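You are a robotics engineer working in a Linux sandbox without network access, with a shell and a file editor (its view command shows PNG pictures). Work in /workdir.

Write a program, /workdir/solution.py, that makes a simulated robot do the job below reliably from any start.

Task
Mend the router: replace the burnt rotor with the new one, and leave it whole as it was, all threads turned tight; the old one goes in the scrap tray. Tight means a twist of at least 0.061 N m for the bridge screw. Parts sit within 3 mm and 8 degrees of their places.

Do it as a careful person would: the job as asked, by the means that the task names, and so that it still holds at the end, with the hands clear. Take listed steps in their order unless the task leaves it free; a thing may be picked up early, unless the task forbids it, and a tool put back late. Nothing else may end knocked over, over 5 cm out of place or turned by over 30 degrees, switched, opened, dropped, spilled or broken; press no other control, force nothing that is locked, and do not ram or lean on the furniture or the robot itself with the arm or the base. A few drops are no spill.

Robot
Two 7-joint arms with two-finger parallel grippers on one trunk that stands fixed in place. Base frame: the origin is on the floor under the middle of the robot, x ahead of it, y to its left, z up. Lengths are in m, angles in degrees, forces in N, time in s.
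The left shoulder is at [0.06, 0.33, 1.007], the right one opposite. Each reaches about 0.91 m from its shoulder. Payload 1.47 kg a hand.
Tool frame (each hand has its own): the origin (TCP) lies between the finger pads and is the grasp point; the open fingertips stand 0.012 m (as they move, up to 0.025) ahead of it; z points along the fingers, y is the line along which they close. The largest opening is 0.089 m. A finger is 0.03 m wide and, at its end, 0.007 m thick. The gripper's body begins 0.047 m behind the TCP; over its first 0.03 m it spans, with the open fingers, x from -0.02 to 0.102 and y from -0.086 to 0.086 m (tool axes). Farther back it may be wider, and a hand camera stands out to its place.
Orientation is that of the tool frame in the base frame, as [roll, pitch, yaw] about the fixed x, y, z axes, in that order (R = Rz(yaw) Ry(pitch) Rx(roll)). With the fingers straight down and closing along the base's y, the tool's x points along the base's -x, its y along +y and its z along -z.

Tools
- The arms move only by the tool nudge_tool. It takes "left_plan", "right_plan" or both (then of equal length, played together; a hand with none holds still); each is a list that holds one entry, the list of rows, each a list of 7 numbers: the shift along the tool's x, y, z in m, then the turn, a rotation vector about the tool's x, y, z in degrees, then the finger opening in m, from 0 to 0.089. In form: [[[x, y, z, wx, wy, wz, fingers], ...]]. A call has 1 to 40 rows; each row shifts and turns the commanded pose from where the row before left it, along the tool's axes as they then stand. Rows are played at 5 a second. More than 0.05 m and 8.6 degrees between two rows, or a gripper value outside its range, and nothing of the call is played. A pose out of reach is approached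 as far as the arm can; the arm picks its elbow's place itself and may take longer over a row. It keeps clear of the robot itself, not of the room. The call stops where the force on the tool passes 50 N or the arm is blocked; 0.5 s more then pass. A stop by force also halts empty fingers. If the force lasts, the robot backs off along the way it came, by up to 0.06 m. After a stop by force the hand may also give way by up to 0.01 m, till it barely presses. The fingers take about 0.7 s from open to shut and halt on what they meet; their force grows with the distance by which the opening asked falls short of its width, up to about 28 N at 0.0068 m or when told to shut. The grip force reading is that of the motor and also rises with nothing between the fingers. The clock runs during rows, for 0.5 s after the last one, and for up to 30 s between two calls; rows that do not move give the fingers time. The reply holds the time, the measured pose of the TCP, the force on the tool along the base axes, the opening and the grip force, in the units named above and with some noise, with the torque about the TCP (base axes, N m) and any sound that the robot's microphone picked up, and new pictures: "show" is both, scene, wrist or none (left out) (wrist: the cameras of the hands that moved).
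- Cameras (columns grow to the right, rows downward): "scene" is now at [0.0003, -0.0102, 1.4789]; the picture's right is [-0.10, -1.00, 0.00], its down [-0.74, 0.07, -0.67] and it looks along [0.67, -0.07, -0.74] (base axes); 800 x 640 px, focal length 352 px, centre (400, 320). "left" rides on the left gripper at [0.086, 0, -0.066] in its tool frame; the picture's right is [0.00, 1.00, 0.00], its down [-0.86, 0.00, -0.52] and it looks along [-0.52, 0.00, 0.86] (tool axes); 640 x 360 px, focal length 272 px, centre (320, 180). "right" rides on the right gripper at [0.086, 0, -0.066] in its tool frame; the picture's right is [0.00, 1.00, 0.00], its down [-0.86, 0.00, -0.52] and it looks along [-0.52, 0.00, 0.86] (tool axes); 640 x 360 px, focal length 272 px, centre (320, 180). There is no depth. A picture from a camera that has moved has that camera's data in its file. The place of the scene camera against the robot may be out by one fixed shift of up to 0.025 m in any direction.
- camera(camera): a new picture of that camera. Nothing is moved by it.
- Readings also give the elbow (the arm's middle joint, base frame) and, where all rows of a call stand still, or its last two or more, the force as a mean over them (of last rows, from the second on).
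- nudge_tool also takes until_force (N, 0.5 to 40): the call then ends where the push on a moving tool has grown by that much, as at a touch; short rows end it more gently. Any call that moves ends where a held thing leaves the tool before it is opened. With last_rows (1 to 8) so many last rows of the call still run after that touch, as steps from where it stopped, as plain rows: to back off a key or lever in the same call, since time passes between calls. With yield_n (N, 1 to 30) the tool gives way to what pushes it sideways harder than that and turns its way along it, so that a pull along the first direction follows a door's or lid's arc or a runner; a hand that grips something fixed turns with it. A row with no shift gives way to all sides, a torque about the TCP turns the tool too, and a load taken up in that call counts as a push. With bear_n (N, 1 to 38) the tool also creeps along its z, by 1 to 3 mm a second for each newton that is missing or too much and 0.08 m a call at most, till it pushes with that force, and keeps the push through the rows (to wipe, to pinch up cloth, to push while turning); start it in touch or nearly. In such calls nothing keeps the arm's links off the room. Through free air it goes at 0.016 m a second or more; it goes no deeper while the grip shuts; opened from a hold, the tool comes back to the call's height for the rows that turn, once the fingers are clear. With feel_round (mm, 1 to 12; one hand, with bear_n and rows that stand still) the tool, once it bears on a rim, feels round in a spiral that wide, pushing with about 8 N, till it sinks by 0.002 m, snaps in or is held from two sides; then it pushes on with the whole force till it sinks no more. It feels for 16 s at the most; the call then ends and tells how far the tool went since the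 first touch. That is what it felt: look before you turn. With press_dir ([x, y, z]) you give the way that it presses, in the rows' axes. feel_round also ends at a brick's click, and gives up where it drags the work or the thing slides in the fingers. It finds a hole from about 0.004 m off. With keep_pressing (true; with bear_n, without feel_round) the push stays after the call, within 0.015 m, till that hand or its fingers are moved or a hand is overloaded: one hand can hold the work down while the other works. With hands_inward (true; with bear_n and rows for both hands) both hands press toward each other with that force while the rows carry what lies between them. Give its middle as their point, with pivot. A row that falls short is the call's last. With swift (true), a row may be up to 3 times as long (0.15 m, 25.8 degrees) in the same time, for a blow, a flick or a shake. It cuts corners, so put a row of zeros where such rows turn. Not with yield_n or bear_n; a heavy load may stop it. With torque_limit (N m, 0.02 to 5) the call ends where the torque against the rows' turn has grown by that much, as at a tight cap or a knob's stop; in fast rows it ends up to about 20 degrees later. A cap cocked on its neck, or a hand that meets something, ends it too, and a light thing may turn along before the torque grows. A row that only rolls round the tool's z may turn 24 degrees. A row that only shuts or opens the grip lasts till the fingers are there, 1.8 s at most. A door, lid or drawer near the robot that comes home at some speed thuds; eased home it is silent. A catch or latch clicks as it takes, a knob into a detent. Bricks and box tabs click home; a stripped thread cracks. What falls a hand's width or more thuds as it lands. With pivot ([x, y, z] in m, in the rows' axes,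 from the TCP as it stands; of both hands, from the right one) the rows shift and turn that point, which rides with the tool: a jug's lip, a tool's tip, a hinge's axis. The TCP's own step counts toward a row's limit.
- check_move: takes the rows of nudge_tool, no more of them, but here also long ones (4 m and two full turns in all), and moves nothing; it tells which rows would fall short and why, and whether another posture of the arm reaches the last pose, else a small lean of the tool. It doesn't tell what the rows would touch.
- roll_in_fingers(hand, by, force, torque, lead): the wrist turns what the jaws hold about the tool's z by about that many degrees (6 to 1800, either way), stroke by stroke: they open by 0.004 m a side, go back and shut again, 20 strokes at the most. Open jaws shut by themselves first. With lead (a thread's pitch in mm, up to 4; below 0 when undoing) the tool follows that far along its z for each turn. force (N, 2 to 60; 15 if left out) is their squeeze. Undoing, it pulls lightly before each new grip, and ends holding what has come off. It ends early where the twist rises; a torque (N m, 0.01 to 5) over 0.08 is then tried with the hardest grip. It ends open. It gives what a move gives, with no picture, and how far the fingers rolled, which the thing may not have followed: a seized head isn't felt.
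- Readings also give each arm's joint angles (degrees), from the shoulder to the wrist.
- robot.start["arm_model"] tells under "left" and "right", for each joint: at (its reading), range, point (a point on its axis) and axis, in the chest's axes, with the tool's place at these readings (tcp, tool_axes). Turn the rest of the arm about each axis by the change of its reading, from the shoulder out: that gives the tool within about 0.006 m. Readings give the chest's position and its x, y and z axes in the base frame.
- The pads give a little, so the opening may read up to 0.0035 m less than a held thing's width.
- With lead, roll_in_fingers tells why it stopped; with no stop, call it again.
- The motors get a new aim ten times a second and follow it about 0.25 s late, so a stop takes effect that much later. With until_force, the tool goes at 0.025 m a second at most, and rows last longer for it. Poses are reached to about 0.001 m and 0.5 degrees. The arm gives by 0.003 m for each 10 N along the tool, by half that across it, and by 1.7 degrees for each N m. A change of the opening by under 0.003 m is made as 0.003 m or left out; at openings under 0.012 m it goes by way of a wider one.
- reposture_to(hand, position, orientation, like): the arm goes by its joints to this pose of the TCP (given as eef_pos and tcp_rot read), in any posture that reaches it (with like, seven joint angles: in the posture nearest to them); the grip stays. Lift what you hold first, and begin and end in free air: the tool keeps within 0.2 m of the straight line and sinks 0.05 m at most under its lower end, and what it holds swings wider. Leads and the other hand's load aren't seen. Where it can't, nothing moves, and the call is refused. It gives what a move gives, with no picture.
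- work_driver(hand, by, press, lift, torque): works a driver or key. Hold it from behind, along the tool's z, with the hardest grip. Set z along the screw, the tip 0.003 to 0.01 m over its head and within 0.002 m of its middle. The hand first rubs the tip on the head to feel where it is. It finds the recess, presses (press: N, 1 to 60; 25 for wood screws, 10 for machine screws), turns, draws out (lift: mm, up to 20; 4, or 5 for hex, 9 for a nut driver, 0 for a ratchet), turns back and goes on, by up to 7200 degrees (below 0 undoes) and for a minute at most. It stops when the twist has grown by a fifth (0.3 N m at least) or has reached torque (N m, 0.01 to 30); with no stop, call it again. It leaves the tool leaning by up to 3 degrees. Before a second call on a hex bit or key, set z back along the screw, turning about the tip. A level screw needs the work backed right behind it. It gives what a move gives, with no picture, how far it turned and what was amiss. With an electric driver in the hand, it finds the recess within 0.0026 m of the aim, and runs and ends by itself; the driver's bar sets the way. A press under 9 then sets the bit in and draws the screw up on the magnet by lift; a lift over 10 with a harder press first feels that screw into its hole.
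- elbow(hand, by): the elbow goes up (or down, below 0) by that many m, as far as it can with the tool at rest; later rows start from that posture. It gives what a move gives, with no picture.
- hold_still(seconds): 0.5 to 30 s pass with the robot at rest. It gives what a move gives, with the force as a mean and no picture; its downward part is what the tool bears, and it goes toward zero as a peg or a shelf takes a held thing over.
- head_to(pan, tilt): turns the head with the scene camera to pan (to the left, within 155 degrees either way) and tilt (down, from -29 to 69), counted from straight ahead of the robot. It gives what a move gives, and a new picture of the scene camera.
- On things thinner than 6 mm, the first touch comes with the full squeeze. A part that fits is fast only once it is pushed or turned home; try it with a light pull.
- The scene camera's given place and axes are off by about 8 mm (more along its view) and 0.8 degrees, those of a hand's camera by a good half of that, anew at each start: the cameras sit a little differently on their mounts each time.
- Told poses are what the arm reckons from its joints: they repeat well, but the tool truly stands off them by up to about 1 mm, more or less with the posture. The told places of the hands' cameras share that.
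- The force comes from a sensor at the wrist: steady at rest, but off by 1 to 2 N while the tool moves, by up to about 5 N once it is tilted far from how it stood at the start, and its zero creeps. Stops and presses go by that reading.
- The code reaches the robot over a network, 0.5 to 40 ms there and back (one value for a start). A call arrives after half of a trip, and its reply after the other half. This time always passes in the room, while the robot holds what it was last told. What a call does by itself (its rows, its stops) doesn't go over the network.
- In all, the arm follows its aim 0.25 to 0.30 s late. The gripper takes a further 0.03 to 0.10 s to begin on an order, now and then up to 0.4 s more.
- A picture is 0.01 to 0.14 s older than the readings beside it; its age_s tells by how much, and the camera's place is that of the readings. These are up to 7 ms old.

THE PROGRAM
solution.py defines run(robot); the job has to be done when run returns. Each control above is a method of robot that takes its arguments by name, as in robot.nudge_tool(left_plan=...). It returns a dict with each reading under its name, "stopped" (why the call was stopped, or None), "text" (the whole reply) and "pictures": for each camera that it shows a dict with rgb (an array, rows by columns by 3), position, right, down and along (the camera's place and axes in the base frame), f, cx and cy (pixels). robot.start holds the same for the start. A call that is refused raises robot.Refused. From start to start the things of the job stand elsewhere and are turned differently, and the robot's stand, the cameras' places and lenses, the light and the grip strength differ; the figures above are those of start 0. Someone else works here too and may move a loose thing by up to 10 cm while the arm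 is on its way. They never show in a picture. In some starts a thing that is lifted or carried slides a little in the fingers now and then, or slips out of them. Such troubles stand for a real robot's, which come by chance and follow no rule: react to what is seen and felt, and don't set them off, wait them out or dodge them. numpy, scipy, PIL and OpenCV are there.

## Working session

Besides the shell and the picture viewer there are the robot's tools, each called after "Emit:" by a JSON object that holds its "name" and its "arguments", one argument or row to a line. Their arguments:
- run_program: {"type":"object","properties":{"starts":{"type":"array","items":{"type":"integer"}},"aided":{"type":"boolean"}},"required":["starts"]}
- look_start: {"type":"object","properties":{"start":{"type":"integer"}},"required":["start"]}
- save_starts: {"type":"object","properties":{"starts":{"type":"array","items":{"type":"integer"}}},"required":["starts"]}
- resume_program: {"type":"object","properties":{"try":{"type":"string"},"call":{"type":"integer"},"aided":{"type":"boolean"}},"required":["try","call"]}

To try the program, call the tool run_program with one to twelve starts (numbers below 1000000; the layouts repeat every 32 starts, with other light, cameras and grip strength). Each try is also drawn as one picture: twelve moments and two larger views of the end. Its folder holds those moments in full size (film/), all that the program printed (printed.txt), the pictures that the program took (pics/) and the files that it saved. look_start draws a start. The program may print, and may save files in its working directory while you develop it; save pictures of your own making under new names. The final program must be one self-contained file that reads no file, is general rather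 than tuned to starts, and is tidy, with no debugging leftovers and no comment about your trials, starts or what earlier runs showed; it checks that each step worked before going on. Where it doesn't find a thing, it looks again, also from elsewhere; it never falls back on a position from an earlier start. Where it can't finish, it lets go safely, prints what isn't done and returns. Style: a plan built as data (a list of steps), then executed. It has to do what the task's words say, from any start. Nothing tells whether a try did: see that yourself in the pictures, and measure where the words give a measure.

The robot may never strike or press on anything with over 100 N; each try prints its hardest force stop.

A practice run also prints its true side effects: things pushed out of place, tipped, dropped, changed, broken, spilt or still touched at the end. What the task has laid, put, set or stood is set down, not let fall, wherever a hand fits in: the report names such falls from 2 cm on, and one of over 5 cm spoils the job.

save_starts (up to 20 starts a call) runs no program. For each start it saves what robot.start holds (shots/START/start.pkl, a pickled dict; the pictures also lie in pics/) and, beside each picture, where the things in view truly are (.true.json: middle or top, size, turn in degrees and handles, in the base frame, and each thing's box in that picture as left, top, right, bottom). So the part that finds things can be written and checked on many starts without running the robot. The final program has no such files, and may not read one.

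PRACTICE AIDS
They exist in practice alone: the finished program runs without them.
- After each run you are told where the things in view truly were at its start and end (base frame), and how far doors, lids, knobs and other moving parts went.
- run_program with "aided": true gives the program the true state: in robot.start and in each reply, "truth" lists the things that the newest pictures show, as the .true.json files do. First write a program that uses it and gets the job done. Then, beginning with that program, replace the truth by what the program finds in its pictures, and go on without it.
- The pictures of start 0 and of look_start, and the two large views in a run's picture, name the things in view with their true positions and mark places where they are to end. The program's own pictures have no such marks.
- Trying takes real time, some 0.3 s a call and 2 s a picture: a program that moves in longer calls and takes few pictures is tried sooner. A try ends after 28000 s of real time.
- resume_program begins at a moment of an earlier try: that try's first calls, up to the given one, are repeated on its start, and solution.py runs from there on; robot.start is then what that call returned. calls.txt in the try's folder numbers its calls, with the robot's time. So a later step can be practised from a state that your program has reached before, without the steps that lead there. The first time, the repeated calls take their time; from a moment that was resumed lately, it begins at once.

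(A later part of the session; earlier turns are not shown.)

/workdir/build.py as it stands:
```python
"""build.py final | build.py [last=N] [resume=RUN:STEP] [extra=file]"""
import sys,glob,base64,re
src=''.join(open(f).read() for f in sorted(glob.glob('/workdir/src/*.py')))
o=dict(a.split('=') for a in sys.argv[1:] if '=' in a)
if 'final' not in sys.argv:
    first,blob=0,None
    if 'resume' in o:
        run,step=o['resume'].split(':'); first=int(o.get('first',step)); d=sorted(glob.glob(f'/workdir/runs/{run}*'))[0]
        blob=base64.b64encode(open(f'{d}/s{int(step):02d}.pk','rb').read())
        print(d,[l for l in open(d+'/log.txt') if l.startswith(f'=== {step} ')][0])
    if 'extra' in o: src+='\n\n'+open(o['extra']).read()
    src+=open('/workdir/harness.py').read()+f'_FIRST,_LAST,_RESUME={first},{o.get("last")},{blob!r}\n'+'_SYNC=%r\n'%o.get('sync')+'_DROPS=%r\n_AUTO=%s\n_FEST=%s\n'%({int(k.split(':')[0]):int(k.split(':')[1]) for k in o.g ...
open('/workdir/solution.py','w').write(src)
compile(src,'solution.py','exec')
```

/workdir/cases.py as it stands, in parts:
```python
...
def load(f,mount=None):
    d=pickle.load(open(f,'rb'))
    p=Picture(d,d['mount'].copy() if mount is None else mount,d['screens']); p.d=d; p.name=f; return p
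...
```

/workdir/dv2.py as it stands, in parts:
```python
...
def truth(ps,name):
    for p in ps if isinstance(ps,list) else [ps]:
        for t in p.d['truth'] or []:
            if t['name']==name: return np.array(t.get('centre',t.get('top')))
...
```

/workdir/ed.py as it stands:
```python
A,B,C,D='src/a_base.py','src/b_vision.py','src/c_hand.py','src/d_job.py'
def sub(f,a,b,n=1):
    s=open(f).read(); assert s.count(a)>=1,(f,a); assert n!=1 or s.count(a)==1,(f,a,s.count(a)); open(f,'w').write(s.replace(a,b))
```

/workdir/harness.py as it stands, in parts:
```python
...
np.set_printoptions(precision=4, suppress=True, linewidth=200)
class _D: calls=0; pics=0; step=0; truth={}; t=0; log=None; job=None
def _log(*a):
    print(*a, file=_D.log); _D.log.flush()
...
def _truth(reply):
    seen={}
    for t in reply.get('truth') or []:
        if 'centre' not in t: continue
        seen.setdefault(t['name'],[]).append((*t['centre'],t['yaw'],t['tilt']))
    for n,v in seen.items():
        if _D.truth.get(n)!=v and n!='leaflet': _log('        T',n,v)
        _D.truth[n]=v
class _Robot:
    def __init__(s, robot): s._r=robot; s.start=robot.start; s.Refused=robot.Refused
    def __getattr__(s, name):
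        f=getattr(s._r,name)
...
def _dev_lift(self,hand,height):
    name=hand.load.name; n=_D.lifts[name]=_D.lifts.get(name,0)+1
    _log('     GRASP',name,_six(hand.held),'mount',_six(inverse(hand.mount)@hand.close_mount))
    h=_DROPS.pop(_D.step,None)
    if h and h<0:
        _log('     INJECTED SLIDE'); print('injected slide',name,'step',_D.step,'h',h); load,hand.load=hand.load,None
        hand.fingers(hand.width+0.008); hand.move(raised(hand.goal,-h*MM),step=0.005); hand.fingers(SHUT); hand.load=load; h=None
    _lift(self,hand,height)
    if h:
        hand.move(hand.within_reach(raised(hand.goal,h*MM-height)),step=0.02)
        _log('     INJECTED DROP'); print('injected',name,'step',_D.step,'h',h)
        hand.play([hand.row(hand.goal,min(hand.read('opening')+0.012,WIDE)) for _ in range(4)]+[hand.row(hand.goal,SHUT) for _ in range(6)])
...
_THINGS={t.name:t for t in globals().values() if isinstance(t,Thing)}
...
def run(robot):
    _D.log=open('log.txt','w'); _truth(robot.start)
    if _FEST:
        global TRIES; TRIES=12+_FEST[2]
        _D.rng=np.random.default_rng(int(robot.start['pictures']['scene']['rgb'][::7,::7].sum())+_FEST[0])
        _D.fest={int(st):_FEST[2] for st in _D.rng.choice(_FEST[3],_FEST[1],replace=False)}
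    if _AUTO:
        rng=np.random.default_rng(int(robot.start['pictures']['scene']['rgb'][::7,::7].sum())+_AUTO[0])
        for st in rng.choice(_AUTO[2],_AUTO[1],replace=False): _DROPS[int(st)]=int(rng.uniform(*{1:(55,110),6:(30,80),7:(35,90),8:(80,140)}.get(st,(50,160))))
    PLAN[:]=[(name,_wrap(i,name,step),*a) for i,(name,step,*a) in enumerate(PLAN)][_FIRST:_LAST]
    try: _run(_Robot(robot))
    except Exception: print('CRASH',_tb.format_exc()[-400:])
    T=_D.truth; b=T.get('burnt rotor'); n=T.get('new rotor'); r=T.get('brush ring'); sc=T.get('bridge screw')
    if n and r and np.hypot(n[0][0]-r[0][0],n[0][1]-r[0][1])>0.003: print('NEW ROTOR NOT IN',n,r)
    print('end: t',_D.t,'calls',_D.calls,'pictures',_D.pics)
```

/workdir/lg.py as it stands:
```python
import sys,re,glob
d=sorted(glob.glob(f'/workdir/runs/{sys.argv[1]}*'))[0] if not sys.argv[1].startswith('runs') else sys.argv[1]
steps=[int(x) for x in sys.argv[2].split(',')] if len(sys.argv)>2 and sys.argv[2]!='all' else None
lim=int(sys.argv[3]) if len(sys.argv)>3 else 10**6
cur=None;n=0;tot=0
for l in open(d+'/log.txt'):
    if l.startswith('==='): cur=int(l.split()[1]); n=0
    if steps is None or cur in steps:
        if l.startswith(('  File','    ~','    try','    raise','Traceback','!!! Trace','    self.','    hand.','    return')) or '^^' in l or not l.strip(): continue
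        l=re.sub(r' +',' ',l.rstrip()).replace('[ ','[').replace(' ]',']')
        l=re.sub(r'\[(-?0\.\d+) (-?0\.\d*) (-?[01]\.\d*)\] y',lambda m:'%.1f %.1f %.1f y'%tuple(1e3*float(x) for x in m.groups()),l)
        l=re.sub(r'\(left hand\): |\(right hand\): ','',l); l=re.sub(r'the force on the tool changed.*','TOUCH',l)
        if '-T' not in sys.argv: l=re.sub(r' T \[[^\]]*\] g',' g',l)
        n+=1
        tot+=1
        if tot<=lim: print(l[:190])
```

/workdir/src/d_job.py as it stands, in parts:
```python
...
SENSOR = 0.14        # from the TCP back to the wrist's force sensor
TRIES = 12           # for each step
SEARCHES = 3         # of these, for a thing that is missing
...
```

View /workdir/v/a.jpg

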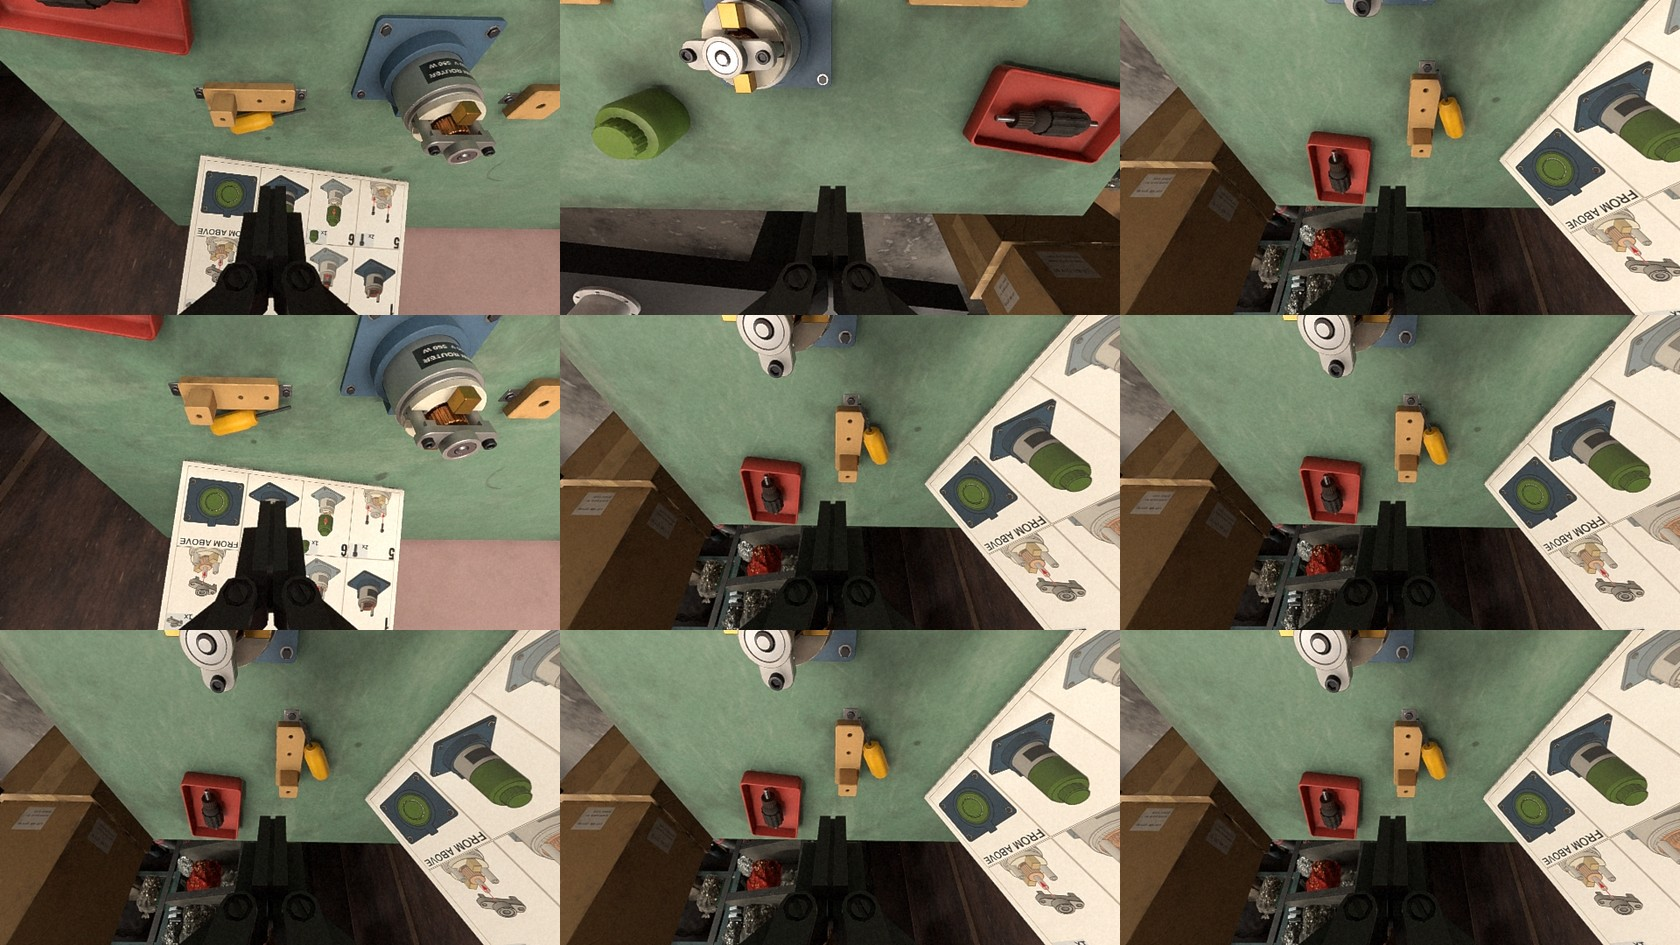

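```bash
cd /workdir && cat > /tmp/e3.py <<'EOF'
from ed import *
sub(D,"TRIES = 12 ","TRIES = 20 ")
sub('harness.py','''        if _D.truth.get(n)!=v and n!='leaflet': _log('        T',n,v)
''','''        if _D.truth.get(n)!=v and n!='leaflet': _log('        T',n,v)
        o=_D.truth.get(n); th=_THINGS.get({'router cap':'cap','bearing bridge':'bridge','hex screwdriver':'driver'}.get(n,n))
        if o and th and _D.job and th in _D.job.places and _D.step!=_D.handled.get(th) and (np.linalg.norm(np.subtract(o[0][:3],v[0][:3]))>0.004 or abs(o[0][4]-v[0][4])>8) and (n,_D.step) not in _D.said:
            _D.said.add((n,_D.step)); print('  moved',n,'step',_D.step,'call',_D.calls,'d%.0f tilt %d'%(1e3*np.linalg.norm(np.subtract(o[0][:3],v[0][:3])),v[0][4]))
''')
sub('harness.py',"class _D: calls=0;","class _D: handled={}; said=set(); calls=0;")
sub('harness.py',"    name=hand.load.name; n=_D.lifts","    _D.handled[hand.load]=_D.step; name=hand.load.name; n=_D.lifts")
sub('harness.py',"TRIES=12+_FEST[2]","TRIES=20+_FEST[2]")
EOF
PYTHONPATH=. python /tmp/e3.py; awk 'length>120 {print FILENAME": "FNR": "length}' src/*.py; python build.py
```

```text
(no output)
```

Emit:
{"name": "run_program", "arguments": {
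  "starts": [139,108,109,110,111,112,113,114,115,116,117,118],
  "aided": true
}}

```text
start 139: the program ran to its end; ended at 1063 s after 322 calls; force stops 0; side effects: none; picture: runs/054_start139/film.png
truly, at the start (base frame, m): new rotor middle [0.555, -0.053, 0.8], turned 173.0 degrees; router cap middle [0.649, -0.006, 0.856], turned -81.0 degrees; scrap tray inside top [0.622, -0.332, 0.744], turned -90.0 degrees; hex screwdriver middle [0.732, -0.216, 0.808], turned -81.0 degrees; scrap tray middle [0.622, -0.332, 0.754], turned -90.0 degrees
truly, at the end (base frame, m): router cap middle [0.649, -0.006, 0.856], turned -81.0 degrees; burnt rotor middle [0.622, -0.33, 0.761], turned -161.0 degrees; scrap tray inside top [0.621, -0.333, 0.744], turned -89.0 degrees
The router is mended.
end: t 1063.1 calls 322 pictures 41

start 108: the program ran to its end; ended at 1075 s after 329 calls; force stops 0; side effects: none; picture: runs/054_start108/film.png
truly, at the start (base frame, m): new rotor middle [0.767, 0.285, 0.8], turned -62.0 degrees; router cap middle [0.649, 0.094, 0.856], turned -81.0 degrees; scrap tray inside top [0.592, -0.216, 0.744], turned -54.0 degrees; scrap tray middle [0.592, -0.216, 0.754], turned -54.0 degrees
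truly, at the end (base frame, m): router cap middle [0.649, 0.094, 0.856], turned -81.0 degrees; burnt rotor middle [0.592, -0.207, 0.761], turned 38.0 degrees; scrap tray inside top [0.592, -0.216, 0.744], turned -54.0 degrees
The router is mended.
end: t 1075.4 calls 329 pictures 43

start 109: the program ran to its end; ended at 1711 s after 737 calls; force stops 0; side effects: none; picture: runs/054_start109/film.png
truly, at the start (base frame, m): new rotor middle [0.553, 0.067, 0.8], turned -163.0 degrees; router cap middle [0.649, -0.006, 0.856], turned -81.0 degrees; scrap tray inside top [0.571, -0.226, 0.744], turned -108.0 degrees
truly, at the end (base frame, m): router cap middle [0.649, -0.006, 0.856], turned -81.0 degrees; burnt rotor middle [0.574, -0.222, 0.761], turned 153.0 degrees; scrap tray inside top [0.571, -0.226, 0.744], turned -108.0 degrees
  moved brush ring step 10 call 171 d74 tilt 0
! 10 t525 the brush ring has moved
! 16 t1202 the driver does not go in
! 16 t1354 the driver does not go in
! 16 t1504 the driver does not go in
The router is mended.
end: t 1710.8 calls 737 pictures 60

start 110: the program ran to its end; ended at 1093 s after 321 calls; force stops 0; side effects: none; picture: runs/054_start110/film.png
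truly, at the start (base frame, m): new rotor middle [0.622, 0.23, 0.8], turned 4.0 degrees; router cap middle [0.599, 0.144, 0.856], turned -81.0 degrees; scrap tray inside top [0.515, -0.031, 0.744], turned -48.0 degrees; scrap tray middle [0.515, -0.031, 0.754], turned -48.0 degrees; hex screwdriver middle [0.682, -0.066, 0.808], turned -81.0 degrees
truly, at the end (base frame, m): router cap middle [0.599, 0.144, 0.856], turned -81.0 degrees; burnt rotor middle [0.513, -0.025, 0.762], turned 43.0 degrees; scrap tray inside top [0.515, -0.031, 0.744], turned -48.0 degrees
! 7 t400 stopped in row 8 (left hand): the held thing left the tool; the comman
The router is mended.
end: t 1092.9 calls 321 pictures 44

start 111: the program ran to its end; ended at 1078 s after 340 calls; force stops 0; side effects: none; picture: runs/054_start111/film.png
truly, at the start (base frame, m): new rotor middle [0.48, 0.246, 0.8], turned 160.0 degrees; router cap middle [0.549, 0.094, 0.856], turned -81.0 degrees; scrap tray inside top [0.463, -0.138, 0.744], turned -50.0 degrees; hex screwdriver middle [0.632, -0.115, 0.808], turned -81.0 degrees; scrap tray middle [0.463, -0.138, 0.754], turned -50.0 degrees
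truly, at the end (base frame, m): router cap middle [0.549, 0.094, 0.856], turned -81.0 degrees; burnt rotor middle [0.459, -0.133, 0.762], turned -140.0 degrees; scrap tray inside top [0.464, -0.138, 0.744], turned -50.0 degrees
The router is mended.
end: t 1078.5 calls 340 pictures 42

start 112: the program ran to its end; ended at 1054 s after 319 calls; force stops 0; side effects: none; picture: runs/054_start112/film.png
truly, at the start (base frame, m): new rotor middle [0.775, 0.088, 0.8], turned -48.0 degrees; router cap middle [0.649, 0.044, 0.856], turned -81.0 degrees; scrap tray inside top [0.549, -0.183, 0.744], turned -72.0 degrees
truly, at the end (base frame, m): router cap middle [0.649, 0.044, 0.856], turned -81.0 degrees; burnt rotor middle [0.551, -0.178, 0.761], turned 18.0 degrees; scrap tray inside top [0.549, -0.183, 0.744], turned -72.0 degrees
The router is mended.
end: t 1054.4 calls 319 pictures 41

start 113: the program ran to its end; ended at 1056 s after 312 calls; force stops 0; side effects: none; picture: runs/054_start113/film.png
truly, at the start (base frame, m): new rotor middle [0.679, -0.031, 0.8], turned 107.0 degrees; router cap middle [0.649, 0.044, 0.856], turned -81.0 degrees; scrap tray inside top [0.586, -0.282, 0.744], turned -101.0 degrees
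truly, at the end (base frame, m): router cap middle [0.649, 0.044, 0.856], turned -81.0 degrees; burnt rotor middle [0.585, -0.275, 0.761], turned 175.0 degrees; scrap tray inside top [0.586, -0.282, 0.744], turned -101.0 degrees
The router is mended.
end: t 1056.3 calls 312 pictures 41

start 114: the program ran to its end; ended at 1117 s after 339 calls; force stops 0; side effects: none; picture: runs/054_start114/film.png
truly, at the start (base frame, m): new rotor middle [0.537, 0.064, 0.8], turned 91.0 degrees; router cap middle [0.599, -0.006, 0.856], turned -81.0 degrees; scrap tray inside top [0.486, -0.323, 0.744], turned -75.0 degrees; scrap tray middle [0.486, -0.323, 0.754], turned -75.0 degrees
truly, at the end (base frame, m): router cap middle [0.599, -0.006, 0.856], turned -81.0 degrees; burnt rotor middle [0.484, -0.316, 0.762], turned -165.0 degrees; scrap tray inside top [0.486, -0.323, 0.744], turned -75.0 degrees; scrap tray middle [0.486, -0.323, 0.754], turned -75.0 degrees
! 9 t473 stopped in row 9 (left hand): the held thing left the tool; the comman
The router is mended.
end: t 1117.3 calls 339 pictures 49

start 115: the program ran to its end; ended at 1086 s after 332 calls; force stops 0; side effects: none; picture: runs/054_start115/film.png
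truly, at the start (base frame, m): new rotor middle [0.74, 0.065, 0.8], turned 47.0 degrees; router cap middle [0.649, 0.044, 0.856], turned -81.0 degrees; scrap tray inside top [0.583, -0.256, 0.744], turned -84.0 degrees
truly, at the end (base frame, m): router cap middle [0.649, 0.044, 0.857], turned -82.0 degrees; burnt rotor middle [0.583, -0.248, 0.761], turned -174.0 degrees; scrap tray inside top [0.583, -0.256, 0.744], turned -84.0 degrees
! 2 t76 the fingertips did not meet the bridge beside its screw
The router is mended.
end: t 1086.2 calls 332 pictures 43

start 116: the program ran to its end; ended at 1068 s after 343 calls; force stops 0; side effects: none; picture: runs/054_start116/film.png
truly, at the start (base frame, m): new rotor middle [0.503, 0.125, 0.8], turned -173.0 degrees; router cap middle [0.549, -0.006, 0.856], turned -81.0 degrees; scrap tray inside top [0.473, -0.278, 0.744], turned -89.0 degrees
truly, at the end (base frame, m): router cap middle [0.549, -0.006, 0.856], turned -81.0 degrees; burnt rotor middle [0.47, -0.273, 0.761], turned -180.0 degrees; scrap tray inside top [0.473, -0.278, 0.744], turned -89.0 degrees; scrap tray middle [0.473, -0.278, 0.754], turned -89.0 degrees
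The router is mended.
end: t 1067.7 calls 343 pictures 51

start 117: the program ran to its end; ended at 1122 s after 370 calls; force stops 0; side effects: none; picture: runs/054_start117/film.png
truly, at the start (base frame, m): new rotor middle [0.509, -0.047, 0.8], turned 51.0 degrees; router cap middle [0.549, 0.044, 0.856], turned -81.0 degrees; scrap tray inside top [0.478, -0.267, 0.744], turned -95.0 degrees; scrap tray middle [0.478, -0.267, 0.754], turned -95.0 degrees; hex screwdriver middle [0.632, -0.165, 0.808], turned -81.0 degrees
truly, at the end (base frame, m): router cap middle [0.549, 0.044, 0.856], turned -81.0 degrees; burnt rotor middle [0.486, -0.262, 0.761], turned -1.0 degrees; scrap tray inside top [0.478, -0.267, 0.744], turned -95.0 degrees; scrap tray middle [0.478, -0.267, 0.754], turned -95.0 degrees
The router is mended.
end: t 1121.6 calls 370 pictures 43

start 118: the program ran to its end; ended at 1399 s after 439 calls; force stops 0; side effects: none; picture: runs/054_start118/film.png
truly, at the start (base frame, m): new rotor middle [0.64, -0.047, 0.8], turned 1.0 degrees; router cap middle [0.549, -0.056, 0.856], turned -81.0 degrees; scrap tray inside top [0.458, -0.229, 0.744], turned -103.0 degrees; scrap tray middle [0.458, -0.229, 0.754], turned -103.0 degrees
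truly, at the end (base frame, m): router cap middle [0.549, -0.056, 0.856], turned -81.0 degrees; burnt rotor middle [0.457, -0.221, 0.761], turned 167.0 degrees; scrap tray inside top [0.458, -0.229, 0.744], turned -103.0 degrees
! 14 t902 the driver did not stay where it was put
The router is mended.
end: t 1398.8 calls 439 pictures 55
```

```bash
cd /workdir; python lg.py 054_start109 16 | grep -v "insert.move" | cut -c1-150 | head -50; echo ...; python lg.py 054_start109 16 | grep "MISSED\|T hex\|!!!" | awk '{printf "%s;",$0}' | sed 's/ MISSED//g; s/T hex screwdriver//g' | fold -w 220 | head -30
```

```text
=== 16 put the driver back (call 353, t 1054)
 354 1057.2 travel.move r n15 731.3 -219.9 901.3 y-151 l-20 e [0.2 -0.1 -0.7] F [2.1 -0.2 -1.6] g 0.024 J[29 35 -26 89 32 44 -40]
 T hex screwdriver [(0.734, -0.219, 0.865, -84.0, 0)]
 T hex screwdriver [(0.733, -0.218, 0.855, -84.0, 0)]
 356 1062.4 insert.feel r n40 731.4 -219.2 876.2 y-151 l-20 e [0.3 0.6 36.8] F [2.6 -0.3 -0.6] g 0.024 18 TOUCH
 T hex screwdriver [(0.734, -0.218, 0.84, -84.0, 0)]
 357 1064.5 insert.feel r n37 731.4 -219.3 876.2 y-151 l-20 e [0.3 0.5 36.8] F [2. -0.4 -0.6] g 0.024 7 TOUCH
 MISSED [-0.25 -0.31 31.81]
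 T hex screwdriver [(0.734, -0.218, 0.843, -84.0, 0)]
 359 1067.4 insert.feel r n40 731.0 -219.2 876.4 y-151 l-20 e [0.2 1.2 37.] F [2.5 -0.2 -1.1] g 0.024 6 TOUCH
 T hex screwdriver [(0.733, -0.218, 0.84, -84.0, 0)]
 360 1069.2 insert.feel r n38 731.1 -219.2 876.4 y-151 l-20 e [0.3 1.2 37.] F [2.3 -0.4 -0.3] g 0.024 7 TOUCH
 MISSED [-0.19 -0.54 32.01]
 T hex screwdriver [(0.733, -0.22, 0.843, -84.0, 0)]
 362 1072.0 insert.feel r n40 730.9 -220.3 876.5 y-151 l-20 e [0.2 0.4 37.1] F [2.3 -0.2 -1.1] g 0.024 6 TOUCH
 T hex screwdriver [(0.733, -0.219, 0.84, -84.0, 0)]
 363 1073.9 insert.feel r n38 731.1 -220.3 876.5 y-151 l-20 e [0.4 0.4 37.1] F [2.2 -0.2 -0.9] g 0.024 7 TOUCH
 MISSED [0.49 0.42 32.11]
 T hex screwdriver [(0.734, -0.218, 0.843, -84.0, 0)]
 365 1076.8 insert.feel r n40 731.7 -219.6 876.1 y-151 l-20 e [0. 0.7 36.7] F [2. -0.3 -1.1] g 0.024 6 TOUCH
 T hex screwdriver [(0.734, -0.219, 0.84, -84.0, 0)]
 366 1078.7 insert.feel r n37 731.7 -219.7 876.1 y-151 l-20 e [0. 0.6 36.7] F [2.1 -0.2 -1.2] g 0.024 7 TOUCH
 MISSED [-0.32 0.18 31.71]
 T hex screwdriver [(0.732, -0.219, 0.843, -84.0, 0)]
 368 1081.6 insert.feel r n40 729.7 -220.2 876.3 y-151 l-20 e [-0.6 0.3 36.9] F [2.5 -0.3 -1.2] g 0.024 6 TOUCH
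 T hex screwdriver [(0.732, -0.219, 0.84, -84.0, 0)]
 369 1083.4 insert.feel r n37 729.8 -220.3 876.3 y-151 l-20 e [-0.5 0.2 36.9] F [2.5 -0.4 -1.] g 0.024 7 TOUCH
 MISSED [1.64 -0.2 31.91]
 T hex screwdriver [(0.732, -0.218, 0.843, -84.0, 0)]
 371 1086.1 insert.feel r n40 730.6 -219.4 876.2 y-151 l-20 e [0.1 0.8 36.8] F [2.6 -0.1 -1.2] g 0.024 5 TOUCH
 T hex screwdriver [(0.733, -0.218, 0.84, -84.0, 0)]
 372 1088.0 insert.feel r n37 730.7 -219.5 876.2 y-151 l-20 e [0.2 0.7 36.8] F [2.5 -0.3 -0.6] g 0.024 7 TOUCH
 MISSED [0.3 -0.47 31.81]
 T hex screwdriver [(0.734, -0.218, 0.843, -84.0, 0)]
 374 1090.9 insert.feel r n40 731.5 -219.5 876.4 y-151 l-20 e [-0.8 0.2 37.] F [2.4 -0.1 -0.8] g 0.024 6 TOUCH
 T hex screwdriver [(0.734, -0.218, 0.84, -84.0, 0)]
 375 1092.8 insert.feel r n38 731.5 -219.5 876.4 y-151 l-20 e [-0.8 0.2 37.] F [2.4 -0.1 -0.5] g 0.024 7 TOUCH
 MISSED [-0.4 -0.09 32.01]
 T hex screwdriver [(0.734, -0.218, 0.843, -84.0, 0)]
 377 1095.7 insert.feel r n40 731.9 -219.5 876.3 y-151 l-20 e [-0.7 0.1 36.9] F [2.2 -0.3 -1.] g 0.024 6 TOUCH
 T hex screwdriver [(0.734, -0.218, 0.84, -84.0, 0)]
 378 1097.6 insert.feel r n37 732.0 -219.6 876.3 y-151 l-20 e [-0.6 -0. 36.9] F [2. -0.3 -1.3] g 0.024 7 TOUCH
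 T hex screwdriver [(0.734, -0.219, 0.84, -84.0, 0)]
 MISSED [-0.63 0.24 31.91]
 T hex screwdriver [(0.734, -0.217, 0.843, -84.0, 0)]
 380 1100.4 insert.feel r n40 732.4 -218.6 876.4 y-151 l-20 e [-0.4 0.5 37.] F [2.2 -0.4 -0.9] g 0.024 6 TOUCH
 T hex screwdriver [(0.735, -0.218, 0.84, -84.0, 0)]
 381 1102.4 insert.feel r n38 732.3 -218.6 876.4 y-151 l-20 e [-0.5 0.5 37.] F [2.2 -0.5 -0.7] g 0.024 8 TOUCH
 MISSED [-1.53 -0.49 32.01]
 T hex screwdriver [(0.732, -0.219, 0.843, -84.0, 0)]
...
  [(0.734, -0.219, 0.865, -84.0, 0)];  [(0.733, -0.218, 0.855, -84.0, 0)];  [(0.734, -0.218, 0.84, -84.0, 0)]; [-0.25 -0.31 31.81];  [(0.734, -0.218, 0.843, -84.0, 0)];  [(0.733, -0.218, 0.84, -84.0, 0)]; [-0.19 -0.54 32
.01];  [(0.733, -0.22, 0.843, -84.0, 0)];  [(0.733, -0.219, 0.84, -84.0, 0)]; [0.49 0.42 32.11];  [(0.734, -0.218, 0.843, -84.0, 0)];  [(0.734, -0.219, 0.84, -84.0, 0)]; [-0.32 0.18 31.71];  [(0.732, -0.219, 0.843, -84.0
, 0)];  [(0.732, -0.219, 0.84, -84.0, 0)]; [1.64 -0.2 31.91];  [(0.732, -0.218, 0.843, -84.0, 0)];  [(0.733, -0.218, 0.84, -84.0, 0)]; [0.3 -0.47 31.81];  [(0.734, -0.218, 0.843, -84.0, 0)];  [(0.734, -0.218, 0.84, -84.0
, 0)]; [-0.4 -0.09 32.01];  [(0.734, -0.218, 0.843, -84.0, 0)];  [(0.734, -0.218, 0.84, -84.0, 0)];  [(0.734, -0.219, 0.84, -84.0, 0)]; [-0.63 0.24 31.91];  [(0.734, -0.217, 0.843, -84.0, 0)];  [(0.735, -0.218, 0.84, -84
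.0, 0)]; [-1.53 -0.49 32.01];  [(0.732, -0.219, 0.843, -84.0, 0)];  [(0.733, -0.219, 0.84, -84.0, 0)];  [(0.732, -0.219, 0.84, -84.0, 0)]; [1.33 0.08 32.11];  [(0.734, -0.218, 0.843, -84.0, 0)];  [(0.734, -0.218, 0.84, -
84.0, 0)]; [-0.93 -0.02 31.91];  [(0.732, -0.219, 0.843, -84.0, 0)];  [(0.732, -0.219, 0.84, -84.0, 0)]; [1.58 -0.51 32.01];  [(0.734, -0.22, 0.843, -84.0, 0)];  [(0.734, -0.22, 0.84, -84.0, 0)]; [0.17 0.74 32.01];  [(0.
735, -0.219, 0.843, -84.0, 0)];  [(0.735, -0.219, 0.84, -84.0, 0)]; [-1.35 0.89 31.91];  [(0.732, -0.219, 0.843, -84.0, 0)];  [(0.733, -0.219, 0.84, -84.0, 0)];  [(0.733, -0.219, 0.84, -84.0, 1)]; [1.2 0.26 31.81];  [(0.
733, -0.218, 0.843, -84.0, 1)];  [(0.733, -0.218, 0.84, -84.0, 1)];  [(0.733, -0.219, 0.84, -84.0, 0)]; [0.57 -0.54 32.11];  [(0.735, -0.218, 0.843, -84.0, 1)];  [(0.736, -0.218, 0.84, -84.0, 1)]; [-2.15 0.38 31.91];  [(
0.734, -0.217, 0.843, -84.0, 1)];  [(0.734, -0.217, 0.84, -84.0, 1)];  [(0.734, -0.218, 0.84, -84.0, 1)]; [-0.97 -0.92 31.91];  [(0.734, -0.219, 0.843, -84.0, 1)];  [(0.734, -0.219, 0.84, -84.0, 1)]; [-0.63 0.24 32.01]; 
 [(0.733, -0.22, 0.843, -84.0, 1)];  [(0.733, -0.22, 0.84, -84.0, 1)]; [1.46 1.15 31.81];  [(0.734, -0.219, 0.843, -84.0, 1)];  [(0.734, -0.219, 0.84, -84.0, 1)]; [-0.16 0.89 31.91];  [(0.732, -0.218, 0.843, -84.0, 1)]; 
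 [(0.732, -0.218, 0.84, -84.0, 1)]; [0.72 -1.38 32.01];  [(0.732, -0.22, 0.843, -84.0, 1)];  [(0.732, -0.22, 0.84, -84.0, 1)]; [2.15 0.39 31.81];  [(0.734, -0.218, 0.843, -84.0, 1)];  [(0.733, -0.218, 0.84, -84.0, 1)]; [
-0.41 -0.54 31.71];  [(0.735, -0.218, 0.843, -84.0, 1)];  [(0.735, -0.218, 0.84, -84.0, 1)];  [(0.736, -0.218, 0.84, -84.0, 1)]; [-2.01 0.27 32.01];  [(0.733, -0.22, 0.843, -84.0, 1)];  [(0.734, -0.22, 0.84, -84.0, 1)]; 
[0.26 0.92 32.01];  [(0.733, -0.217, 0.843, -84.0, 1)];  [(0.733, -0.218, 0.84, -84.0, 1)]; [-0.14 -1.17 32.01];  [(0.734, -0.22, 0.843, -84.0, 1)];  [(0.735, -0.22, 0.84, -84.0, 1)];  [(0.734, -0.22, 0.84, -84.0, 1)]; [
-0.24 1.16 32.11];  [(0.732, -0.219, 0.843, -84.0, 1)];  [(0.732, -0.219, 0.84, -84.0, 1)]; [0.93 -0.36 32.11];  [(0.734, -0.218, 0.843, -84.0, 1)];  [(0.735, -0.218, 0.84, -84.0, 1)]; [-1.62 -0.45 31.81];!!! Trouble('th
e driver does not go in');  [(0.734, -0.218, 0.88, -84.0, 1)];  [(0.731, -0.219, 0.866, -84.0, 1)];  [(0.732, -0.219, 0.855, -84.0, 1)];  [(0.732, -0.219, 0.84, -84.0, 1)]; [1.08 -0.1 32.01];  [(0.732, -0.219, 0.843, -84
.0, 1)];  [(0.733, -0.219, 0.84, -84.0, 1)]; [1.08 -0.1 31.81];  [(0.733, -0.218, 0.843, -84.0, 1)];  [(0.734, -0.218, 0.84, -84.0, 1)];  [(0.733, -0.219, 0.84, -84.0, 1)]; [0. -0.19 31.91];  [(0.733, -0.219, 0.843, -84.
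0, 1)];  [(0.734, -0.219, 0.84, -84.0, 1)]; [-0.32 0.18 31.91];  [(0.734, -0.219, 0.843, -84.0, 1)];  [(0.734, -0.219, 0.84, -84.0, 1)]; [-0.61 0.14 31.91];  [(0.733, -0.22, 0.843, -84.0, 1)];  [(0.733, -0.219, 0.84, -84
.0, 1)]; [0.42 0.37 32.01];  [(0.735, -0.217, 0.843, -84.0, 1)];  [(0.735, -0.217, 0.84, -84.0, 1)];  [(0.735, -0.218, 0.84, -84.0, 1)]; [-1.75 -0.26 31.91];  [(0.734, -0.217, 0.843, -84.0, 1)];  [(0.734, -0.218, 0.84, -
84.0, 1)]; [-0.77 -0.34 31.91];  [(0.732, -0.218, 0.843, -84.0, 1)];  [(0.733, -0.218, 0.84, -84.0, 1)]; [0.15 -0.96 31.81];  [(0.735, -0.218, 0.843, -84.0, 1)];  [(0.735, -0.218, 0.84, -84.0, 1)]; [-1.9 0.5 32.11];  [(0
.735, -0.219, 0.843, -84.0, 1)];  [(0.735, -0.219, 0.84, -84.0, 1)]; [-1.13 1.2 32.01];  [(0.734, -0.219, 0.843, -84.0, 1)];  [(0.734, -0.219, 0.84, -84.0, 1)];  [(0.734, -0.22, 0.84, -84.0, 1)]; [-0.27 0.98 31.91];  [(0
.732, -0.22, 0.843, -84.0, 1)];  [(0.733, -0.22, 0.84, -84.0, 1)]; [1.3 1.15 32.01];  [(0.732, -0.217, 0.843, -84.0, 1)];  [(0.732, -0.218, 0.84, -84.0, 1)]; [0.27 -1.52 31.81];  [(0.732, -0.22, 0.843, -84.0, 1)];  [(0.7
32, -0.22, 0.84, -84.0, 1)]; [1.67 0.15 31.81];  [(0.732, -0.218, 0.844, -84.0, 1)];  [(0.732, -0.218, 0.84, -84.0, 1)]; [0.74 -0.71 31.81];  [(0.734, -0.219, 0.843, -84.0, 1)];  [(0.734, -0.219, 0.84, -84.0, 1)]; [-1.09
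 0.52 31.81];  [(0.733, -0.217, 0.843, -84.0, 1)];  [(0.733, -0.217, 0.84, -84.0, 1)];  [(0.733, -0.216, 0.839, -84.0, 1)]; [-0.85 -2.39 30.52];  [(0.734, -0.218, 0.842, -84.0, 1)];  [(0.734, -0.218, 0.84, -84.0, 1)]; [-
0.95 -0.47 32.01];  [(0.733, -0.22, 0.843, -84.0, 1)];  [(0.733, -0.22, 0.84, -84.0, 1)]; [0.99 1.2 31.71];  [(0.732, -0.219, 0.843, -84.0, 1)];  [(0.732, -0.219, 0.84, -84.0, 1)]; [1.51 -0.56 31.71];  [(0.733, -0.219, 0
.843, -84.0, 1)];  [(0.733, -0.219, 0.84, -84.0, 1)]; [0.57 0.15 31.81];  [(0.733, -0.218, 0.843, -84.0, 1)];  [(0.733, -0.218, 0.84, -84.0, 1)]; [-0.38 -0.67 31.61];  [(0.734, -0.217, 0.843, -84.0, 1)];  [(0.734, -0.216
, 0.839, -84.0, 1)];  [(0.733, -0.216, 0.838, -84.0, 1)]; [-1.33 -2.5 29.71];  [(0.734, -0.217, 0.841, -84.0, 1)];  [(0.734, -0.217, 0.84, -84.0, 1)];  [(0.734, -0.218, 0.84, -84.0, 1)]; [-1.32 -0.88 32.01];  [(0.734, -0
.22, 0.843, -84.0, 1)];  [(0.734, -0.22, 0.84, -84.0, 1)]; [0.54 1.61 31.91];  [(0.731, -0.22, 0.844, -84.0, 1)];  [(0.731, -0.22, 0.84, -84.0, 1)]; [2.4 -0.05 31.71];  [(0.733, -0.22, 0.843, -84.0, 1)];  [(0.733, -0.22,
 0.84, -84.0, 1)]; [0.89 1.35 31.71];  [(0.734, -0.219, 0.843, -84.0, 1)];  [(0.734, -0.219, 0.84, -84.0, 1)];  [(0.734, -0.22, 0.84, -84.0, 1)]; [-0.32 0.89 31.91];  [(0.735, -0.218, 0.842, -84.0, 1)];  [(0.735, -0.218,
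 0.84, -84.0, 1)]; [-1.92 0.22 31.91];!!! Trouble('the driver does not go in');  [(0.734, -0.218, 0.84, -84.0, 1)];  [(0.735, -0.217, 0.88, -84.0, 1)];  [(0.732, -0.219, 0.865, -84.0, 1)];  [(0.732, -0.219, 0.855, -84.0,
 1)];  [(0.733, -0.219, 0.84, -84.0, 1)]; [0.76 0.28 31.71];  [(0.733, -0.219, 0.843, -84.0, 1)];  [(0.733, -0.218, 0.84, -84.0, 1)]; [-0.02 -0.32 31.71];  [(0.733, -0.219, 0.843, -84.0, 1)];  [(0.734, -0.218, 0.84, -84.Traceback (most recent call last):
  File "/workdir/lg.py", line 16, in <module>
    if tot<=lim: print(l[:190])
                 ~~~~~^^^^^^^^^
BrokenPipeError: [Errno 32] Broken pipe
```

```bash
cd /workdir && python lg.py 054_start118 14 75 | cut -c1-160; python lg.py 054_start115 2 16 | cut -c1-160
```

```text
=== 14 tighten the first screw (call 231, t 834)
 232 839.1 gather.move l n25 380.3 150.5 1079.8 y0 l0 e [0.3 0.5 -0.2] F [-0.9 -0.2 -0.3] g 0.0 J[24 -22 4 120 2 82 -152]
 233 840.4 reposture l [0.3805 0.1504 1.0797] J [48 -23 -15 120 -6 82 -145] E [0.03 0.39 1.3]
 234 842.6 reposture l [0.2594 0.4399 1.0995] J [-23 -48 -3 134 -2 95 -115] E [-0.11 0.26 1.24]
 235 844.9 reposture r [0.3797 -0.1497 1.0802] J [49 -23 -16 120 -6 82 -145] E [0.03 -0.39 1.3]
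 236 851.1 travel.move r n28 629.2 -267.5 949.6 y-151 l-20 e [-0.5 -0.9 -0.4] F [-0.3 1.2 -0.8] g 0.0454 J[31 10 -28 115 21 40 -40]
 237 852.5 pick_up.move r n4 629.7 -267.5 898.9 y-151 l-20 e [-0. -0.9 -0.1] F [-0.2 1.3 -0.8] g 0.0454
 238 856.7 grasp.feel r n18 629.8 -267.4 845.8 y-151 l-20 e [0.1 -0.8 0.3] F [-0.2 1.4 -1.1] g 0.0454
 239 858.7 grasp.fingers r n4 629.6 -267.3 845.4 y-151 l-20 e [-0.1 -0.7 -0.1] F [0. 1.1 -0.9] g 0.0245
 T hex screwdriver [(0.632, -0.266, 0.808, -81.0, 0)]
 GRASP driver [-28.13 0.00 87.06 | 0.00 160.10 0.00] mount [0.00 0.00 0.00 | 0.00 0.00 0.00]
 240 862.1 lift.feel r n14 629.6 -267.2 885.5 y-151 l-20 e [-0.1 -0.6 0.] F [-0.3 1.2 -1.8] g 0.0241
 T hex screwdriver [(0.632, -0.266, 0.827, -84.0, 0)]
 241 867.4 travel.move r n22 544.7 -36.4 986.6 y-103 l-20 e [0.5 -0.5 0.2] F [-0.1 1.3 -1.7] g 0.0248 J[38 9 -13 107 22 53 -63]
 T hex screwdriver [(0.547, -0.041, 0.923, -36.0, 10)]
 242 869.0 peck.move r n5 544.2 -34.6 987.5 y-103 l-20 e [1. -0.4 -0.2] F [-0.1 1.2 -1.7] g 0.0248
 T hex screwdriver [(0.547, -0.039, 0.924, -36.0, 10)]
 243 870.7 peck.feel r n40 544.5 -34.5 986.1 y-103 l-20 e [1.3 -0.3 38.4] F [0.4 1.5 -0.6] g 0.0245 6 TOUCH
 T hex screwdriver [(0.547, -0.039, 0.923, -36.0, 10)]
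 244 871.7 peck.move r n2 544.5 -34.5 986.0 y-103 l-20 e [1.3 -0.3 1.4] F [0. 1.5 1.2] g 0.0245
 245 873.3 peck.move r n5 546.0 -38.1 987.7 y-103 l-20 e [0.9 -0.4 -0.] F [0. 1.3 -1.6] g 0.0245
 T hex screwdriver [(0.548, -0.043, 0.924, -36.0, 10)]
 246 875.0 peck.feel r n40 546.0 -37.8 986.4 y-103 l-20 e [0.9 -0.1 38.7] F [0.3 1.5 -0.5] g 0.0245 6 TOUCH
 T hex screwdriver [(0.548, -0.043, 0.923, -36.0, 10)]
 247 876.0 peck.move r n2 546.1 -37.8 986.3 y-103 l-20 e [1. -0.1 1.4] F [0. 1.6 1.2] g 0.0245
 T hex screwdriver [(0.548, -0.042, 0.923, -36.0, 10)]
 248 881.3 travel.move r n22 629.0 -267.7 932.9 y-151 l-20 e [-0.3 -0.9 -0.1] F [0.1 1.4 -1.7] g 0.0245 J[26 11 -23 116 21 37 -40]
 T hex screwdriver [(0.627, -0.272, 0.869, -83.0, 10)]
 249 882.5 insert.move r n3 628.9 -267.5 923.0 y-151 l-20 e [-0.4 -0.7 0.] F [0.1 1.5 -1.6] g 0.0245
 T hex screwdriver [(0.627, -0.272, 0.86, -84.0, 10)]
 250 887.5 insert.feel r n40 629.3 -267.2 903.4 y-151 l-20 e [-0. -0.4 32.4] F [0.5 1.5 -0.7] g 0.0245 22 TOUCH
 T hex screwdriver [(0.627, -0.272, 0.84, -83.0, 10)]
 251 889.7 insert.feel r n33 630.5 -267.3 902.9 y-151 l-20 e [1.2 -0.5 31.9] F [0.6 1.2 -0.6] g 0.0245 8 TOUCH
 T hex screwdriver [(0.628, -0.272, 0.84, -83.0, 11)]
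 MISSED [-1.85 1.4 26.97]
 252 890.9 insert.move r n3 629.6 -266.8 906.0 y-151 l-20 e [1.2 -0.1 0.1] F [0. 1.3 -1.6] g 0.0245
 T hex screwdriver [(0.626, -0.271, 0.842, -83.0, 11)]
 253 896.8 insert.feel r n35 628.7 -267.3 880.6 y-151 l-20 e [0.3 -0.6 9.6] F [-0.5 1.3 -1.2] g 0.0245 27 TOUCH
 T hex screwdriver [(0.624, -0.272, 0.818, -83.0, 12)]
 254 899.4 insert.feel r n10 628.7 -267.0 871.7 y-151 l-20 e [0.3 -0.3 0.7] F [-0.7 1.5 -0.7] g 0.0241
 T hex screwdriver [(0.623, -0.271, 0.809, -83.0, 14)]
 255 901.0 let_go.fingers r n4 628.7 -267.0 871.7 y-151 l-20 e [0.3 -0.3 0.7] F [0. 1.5 -1.] g 0.0421 thud, thud
 T hex screwdriver [(0.756, -0.221, 0.752, -85.0, 91)]
 256 902.5 release.move r n5 629.2 -267.4 921.6 y-151 l-20 e [0.8 -0.7 0.6] F [0. 1.7 -1.1] g 0.0421
 picture p14_036.pkl
 support release 0.04
!!! Trouble('the driver did not stay where it was put')
 258 905.2 back_off.feel r n10 629.0 -267.1 961.7 y-151 l-20 e [0.6 -0.4 0.7] F [0.1 1.4 -1.1] g 0.0421
 259 911.6 gather.move r n29 380.6 -149.5 1080.8 y0 l0 e [0.6 0.5 0.8] F [0. 1.3 -1.1] g 0.0421 J[42 -22 -10 120 -4 82 -147]
 260 912.5 reposture r [0.3797 -0.1499 1.0797] J [49 -23 -16 120 -6 82 -145] E [0.03 -0.39 1.3]
=== 14 tighten the first screw (call 260, t 912)
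 261 913.7 gather.move r n3 379.8 -149.9 1079.9 y0 l0 e [-0.2 0.1 -0.1] F [0.1 1.3 -1.1] g 0.0421
 262 914.5 reposture r [0.3798 -0.1499 1.0799] J [49 -23 -16 120 -6 82 -145] E [0.03 -0.39 1.3]
 263 916.7 reposture r [0.26 -0.4401 1.1] J [-23 -48 -3 133 -2 95 -116] E [-0.11 -0.26 1.24]
 264 918.9 reposture l [0.38 0.149 1.0804] J [49 -22 -16 120 -6 82 -145] E [0.03 0.39 1.3]
 265 923.1 look_round.move l n18 520.7 -240.2 954.5 y10 l25 e [-1.2 0.1 0.5] F [-1.3 0.8 -1.] g 0.0 J[62 52 -8 48 -17 71 -109]
 picture p14_037.pkl
 267 927.1 look_round.move l n17 531.4 -160.4 954.0 y100 l0 e [-0.2 0.3 0.] F [-0.4 -0.3 -0.4] g 0.0 J[51 50 -11 47 9 84 -37]
 picture p14_038.pkl
 269 930.6 look_round.move l n14 531.4 -159.9 954.0 y190 l0 e [-0.2 0.8 0.] F [-0.8 0.2 -0.3] g 0.0 J[58 51 -26 47 20 86 48]
 picture p14_039.pkl
 271 934.7 look_round.move l n17 608.4 -185.5 954.2 y280 l20 e [-0.6 0.6 0.2] F [-0.7 0.2 -1.] g 0.0 J[52 55 -30 46 40 71 127]
 picture p14_040.pkl
 find driver None 2.3s
 find driver ('[809.06 -216.30 751.00 | 71.03 -66.49 -66.49]', 'support 0.60') 6.3s
 evidence 0.60 [755. -220. 751.] tilt 90
 evidence 0.61 [755. -220. 752.] tilt 90
 evidence 0.61 [755. -220. 752.] tilt 90
 273 955.5 look_round.move l n37 565.5 -210.7 955.0 y10 l25 e [-0.9 0.4 1.] F [-1.8 0.4 -1.2] g 0.0 J[54 52 -2 47 -22 70 -111]
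 T bridge screw [(0.552, -0.079, 0.854, 153.0, 0)]
 picture p14_041.pkl
 275 959.6 look_round.move l n17 562.8 -127.4 954.3 y100 l0 e [-0.5 0.5 0.3] F [-0.5 0.3 -0.6] g 0.0 J[46 49 -9 47 7 84 -41]
 picture p14_042.pkl
 277 963.0 look_round.move l n14 562.5 -127.4 954.1 y190 l0 e [-0.8 0.5 0.1] F [-0.7 -0.2 -0.3] g 0.0 J[52 50 -20 48 16 84 46]
 T bridge screw [(0.545, -0.033, 0.854, 123.0, 0), (0.552, -0.079, 0.854, 153.0, 0)]
=== 2 find the first screw (call 28, t 63)
 29 65.6 travel.move l n9 642.9 76.6 952.2 y99 l0 e [0.2 -0. -0.4] F [-0.1 0. -0.1] g 0.0836
 30 66.6 reach_screw.move l n2 642.9 76.8 952.2 y99 l0 e [0.2 0.2 -0.4] F [-0.2 -0.1 -0.1] g 0.0836
 31 68.1 reach_screw.move l n5 642.2 77.0 906.2 y99 l0 e [-0.5 0.4 -0.3] F [-0.3 -0.2 0.1] g 0.0164
 32 75.5 straddle.feel l n35 642.6 77.4 884.8 y99 l0 e [-0.1 0.8 2.3] F [-0.2 0. 0.6] g 0.0164 34 TOUCH
!!! Trouble('the fingertips did not meet the bridge beside its screw')
 33 78.1 back_off.feel l n10 642.2 76.7 925.1 y99 l0 e [-0.5 0.1 0.3] F [0. 0.1 -0.2] g 0.0164
 34 83.2 gather.move l n23 380.4 150.1 1079.9 y0 l0 e [0.4 0.1 -0.1] F [0.1 0.1 -0.3] g 0.0164 J[45 -22 -13 120 -4 82 -146]
 35 84.0 reposture l [0.3802 0.1503 1.08] J [49 -22 -16 120 -6 82 -145] E [0.03 0.39 1.3]
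=== 2 find the first screw (call 35, t 84)
 36 89.0 travel.move l n22 643.0 76.9 954.2 y99 l0 e [0.3 0.3 1.6] F [0. 0.1 0.2] g 0.0164 J[39 36 -23 72 13 75 -65]
 37 89.9 reach_screw.move l n2 643.0 76.9 953.1 y99 l0 e [0.3 0.3 0.5] F [-0.1 0.1 0.1] g 0.0164
 38 91.5 reach_screw.move l n5 643.3 76.5 906.9 y99 l0 e [0.6 -0.1 0.4] F [0. -0.3 0.1] g 0.0164
 39 99.2 straddle.feel l n35 643.3 76.7 885.3 y99 l0 e [0.6 0.1 2.8] F [-0.5 0.1 0.8] g 0.0164 35 TOUCH
 40 100.1 straddle.move l n2 643.4 76.7 885.3 y99 l0 e [0.7 0.1 -0.5] F [-0.4 0. 0.5] g 0.0164
 41 101.6 straddle.fingers l n4 642.5 76.1 885.6 y99 l0 e [-0.2 -0.5 -0.2] F [-2.6 -0.8 0.8] g 0.0084
```

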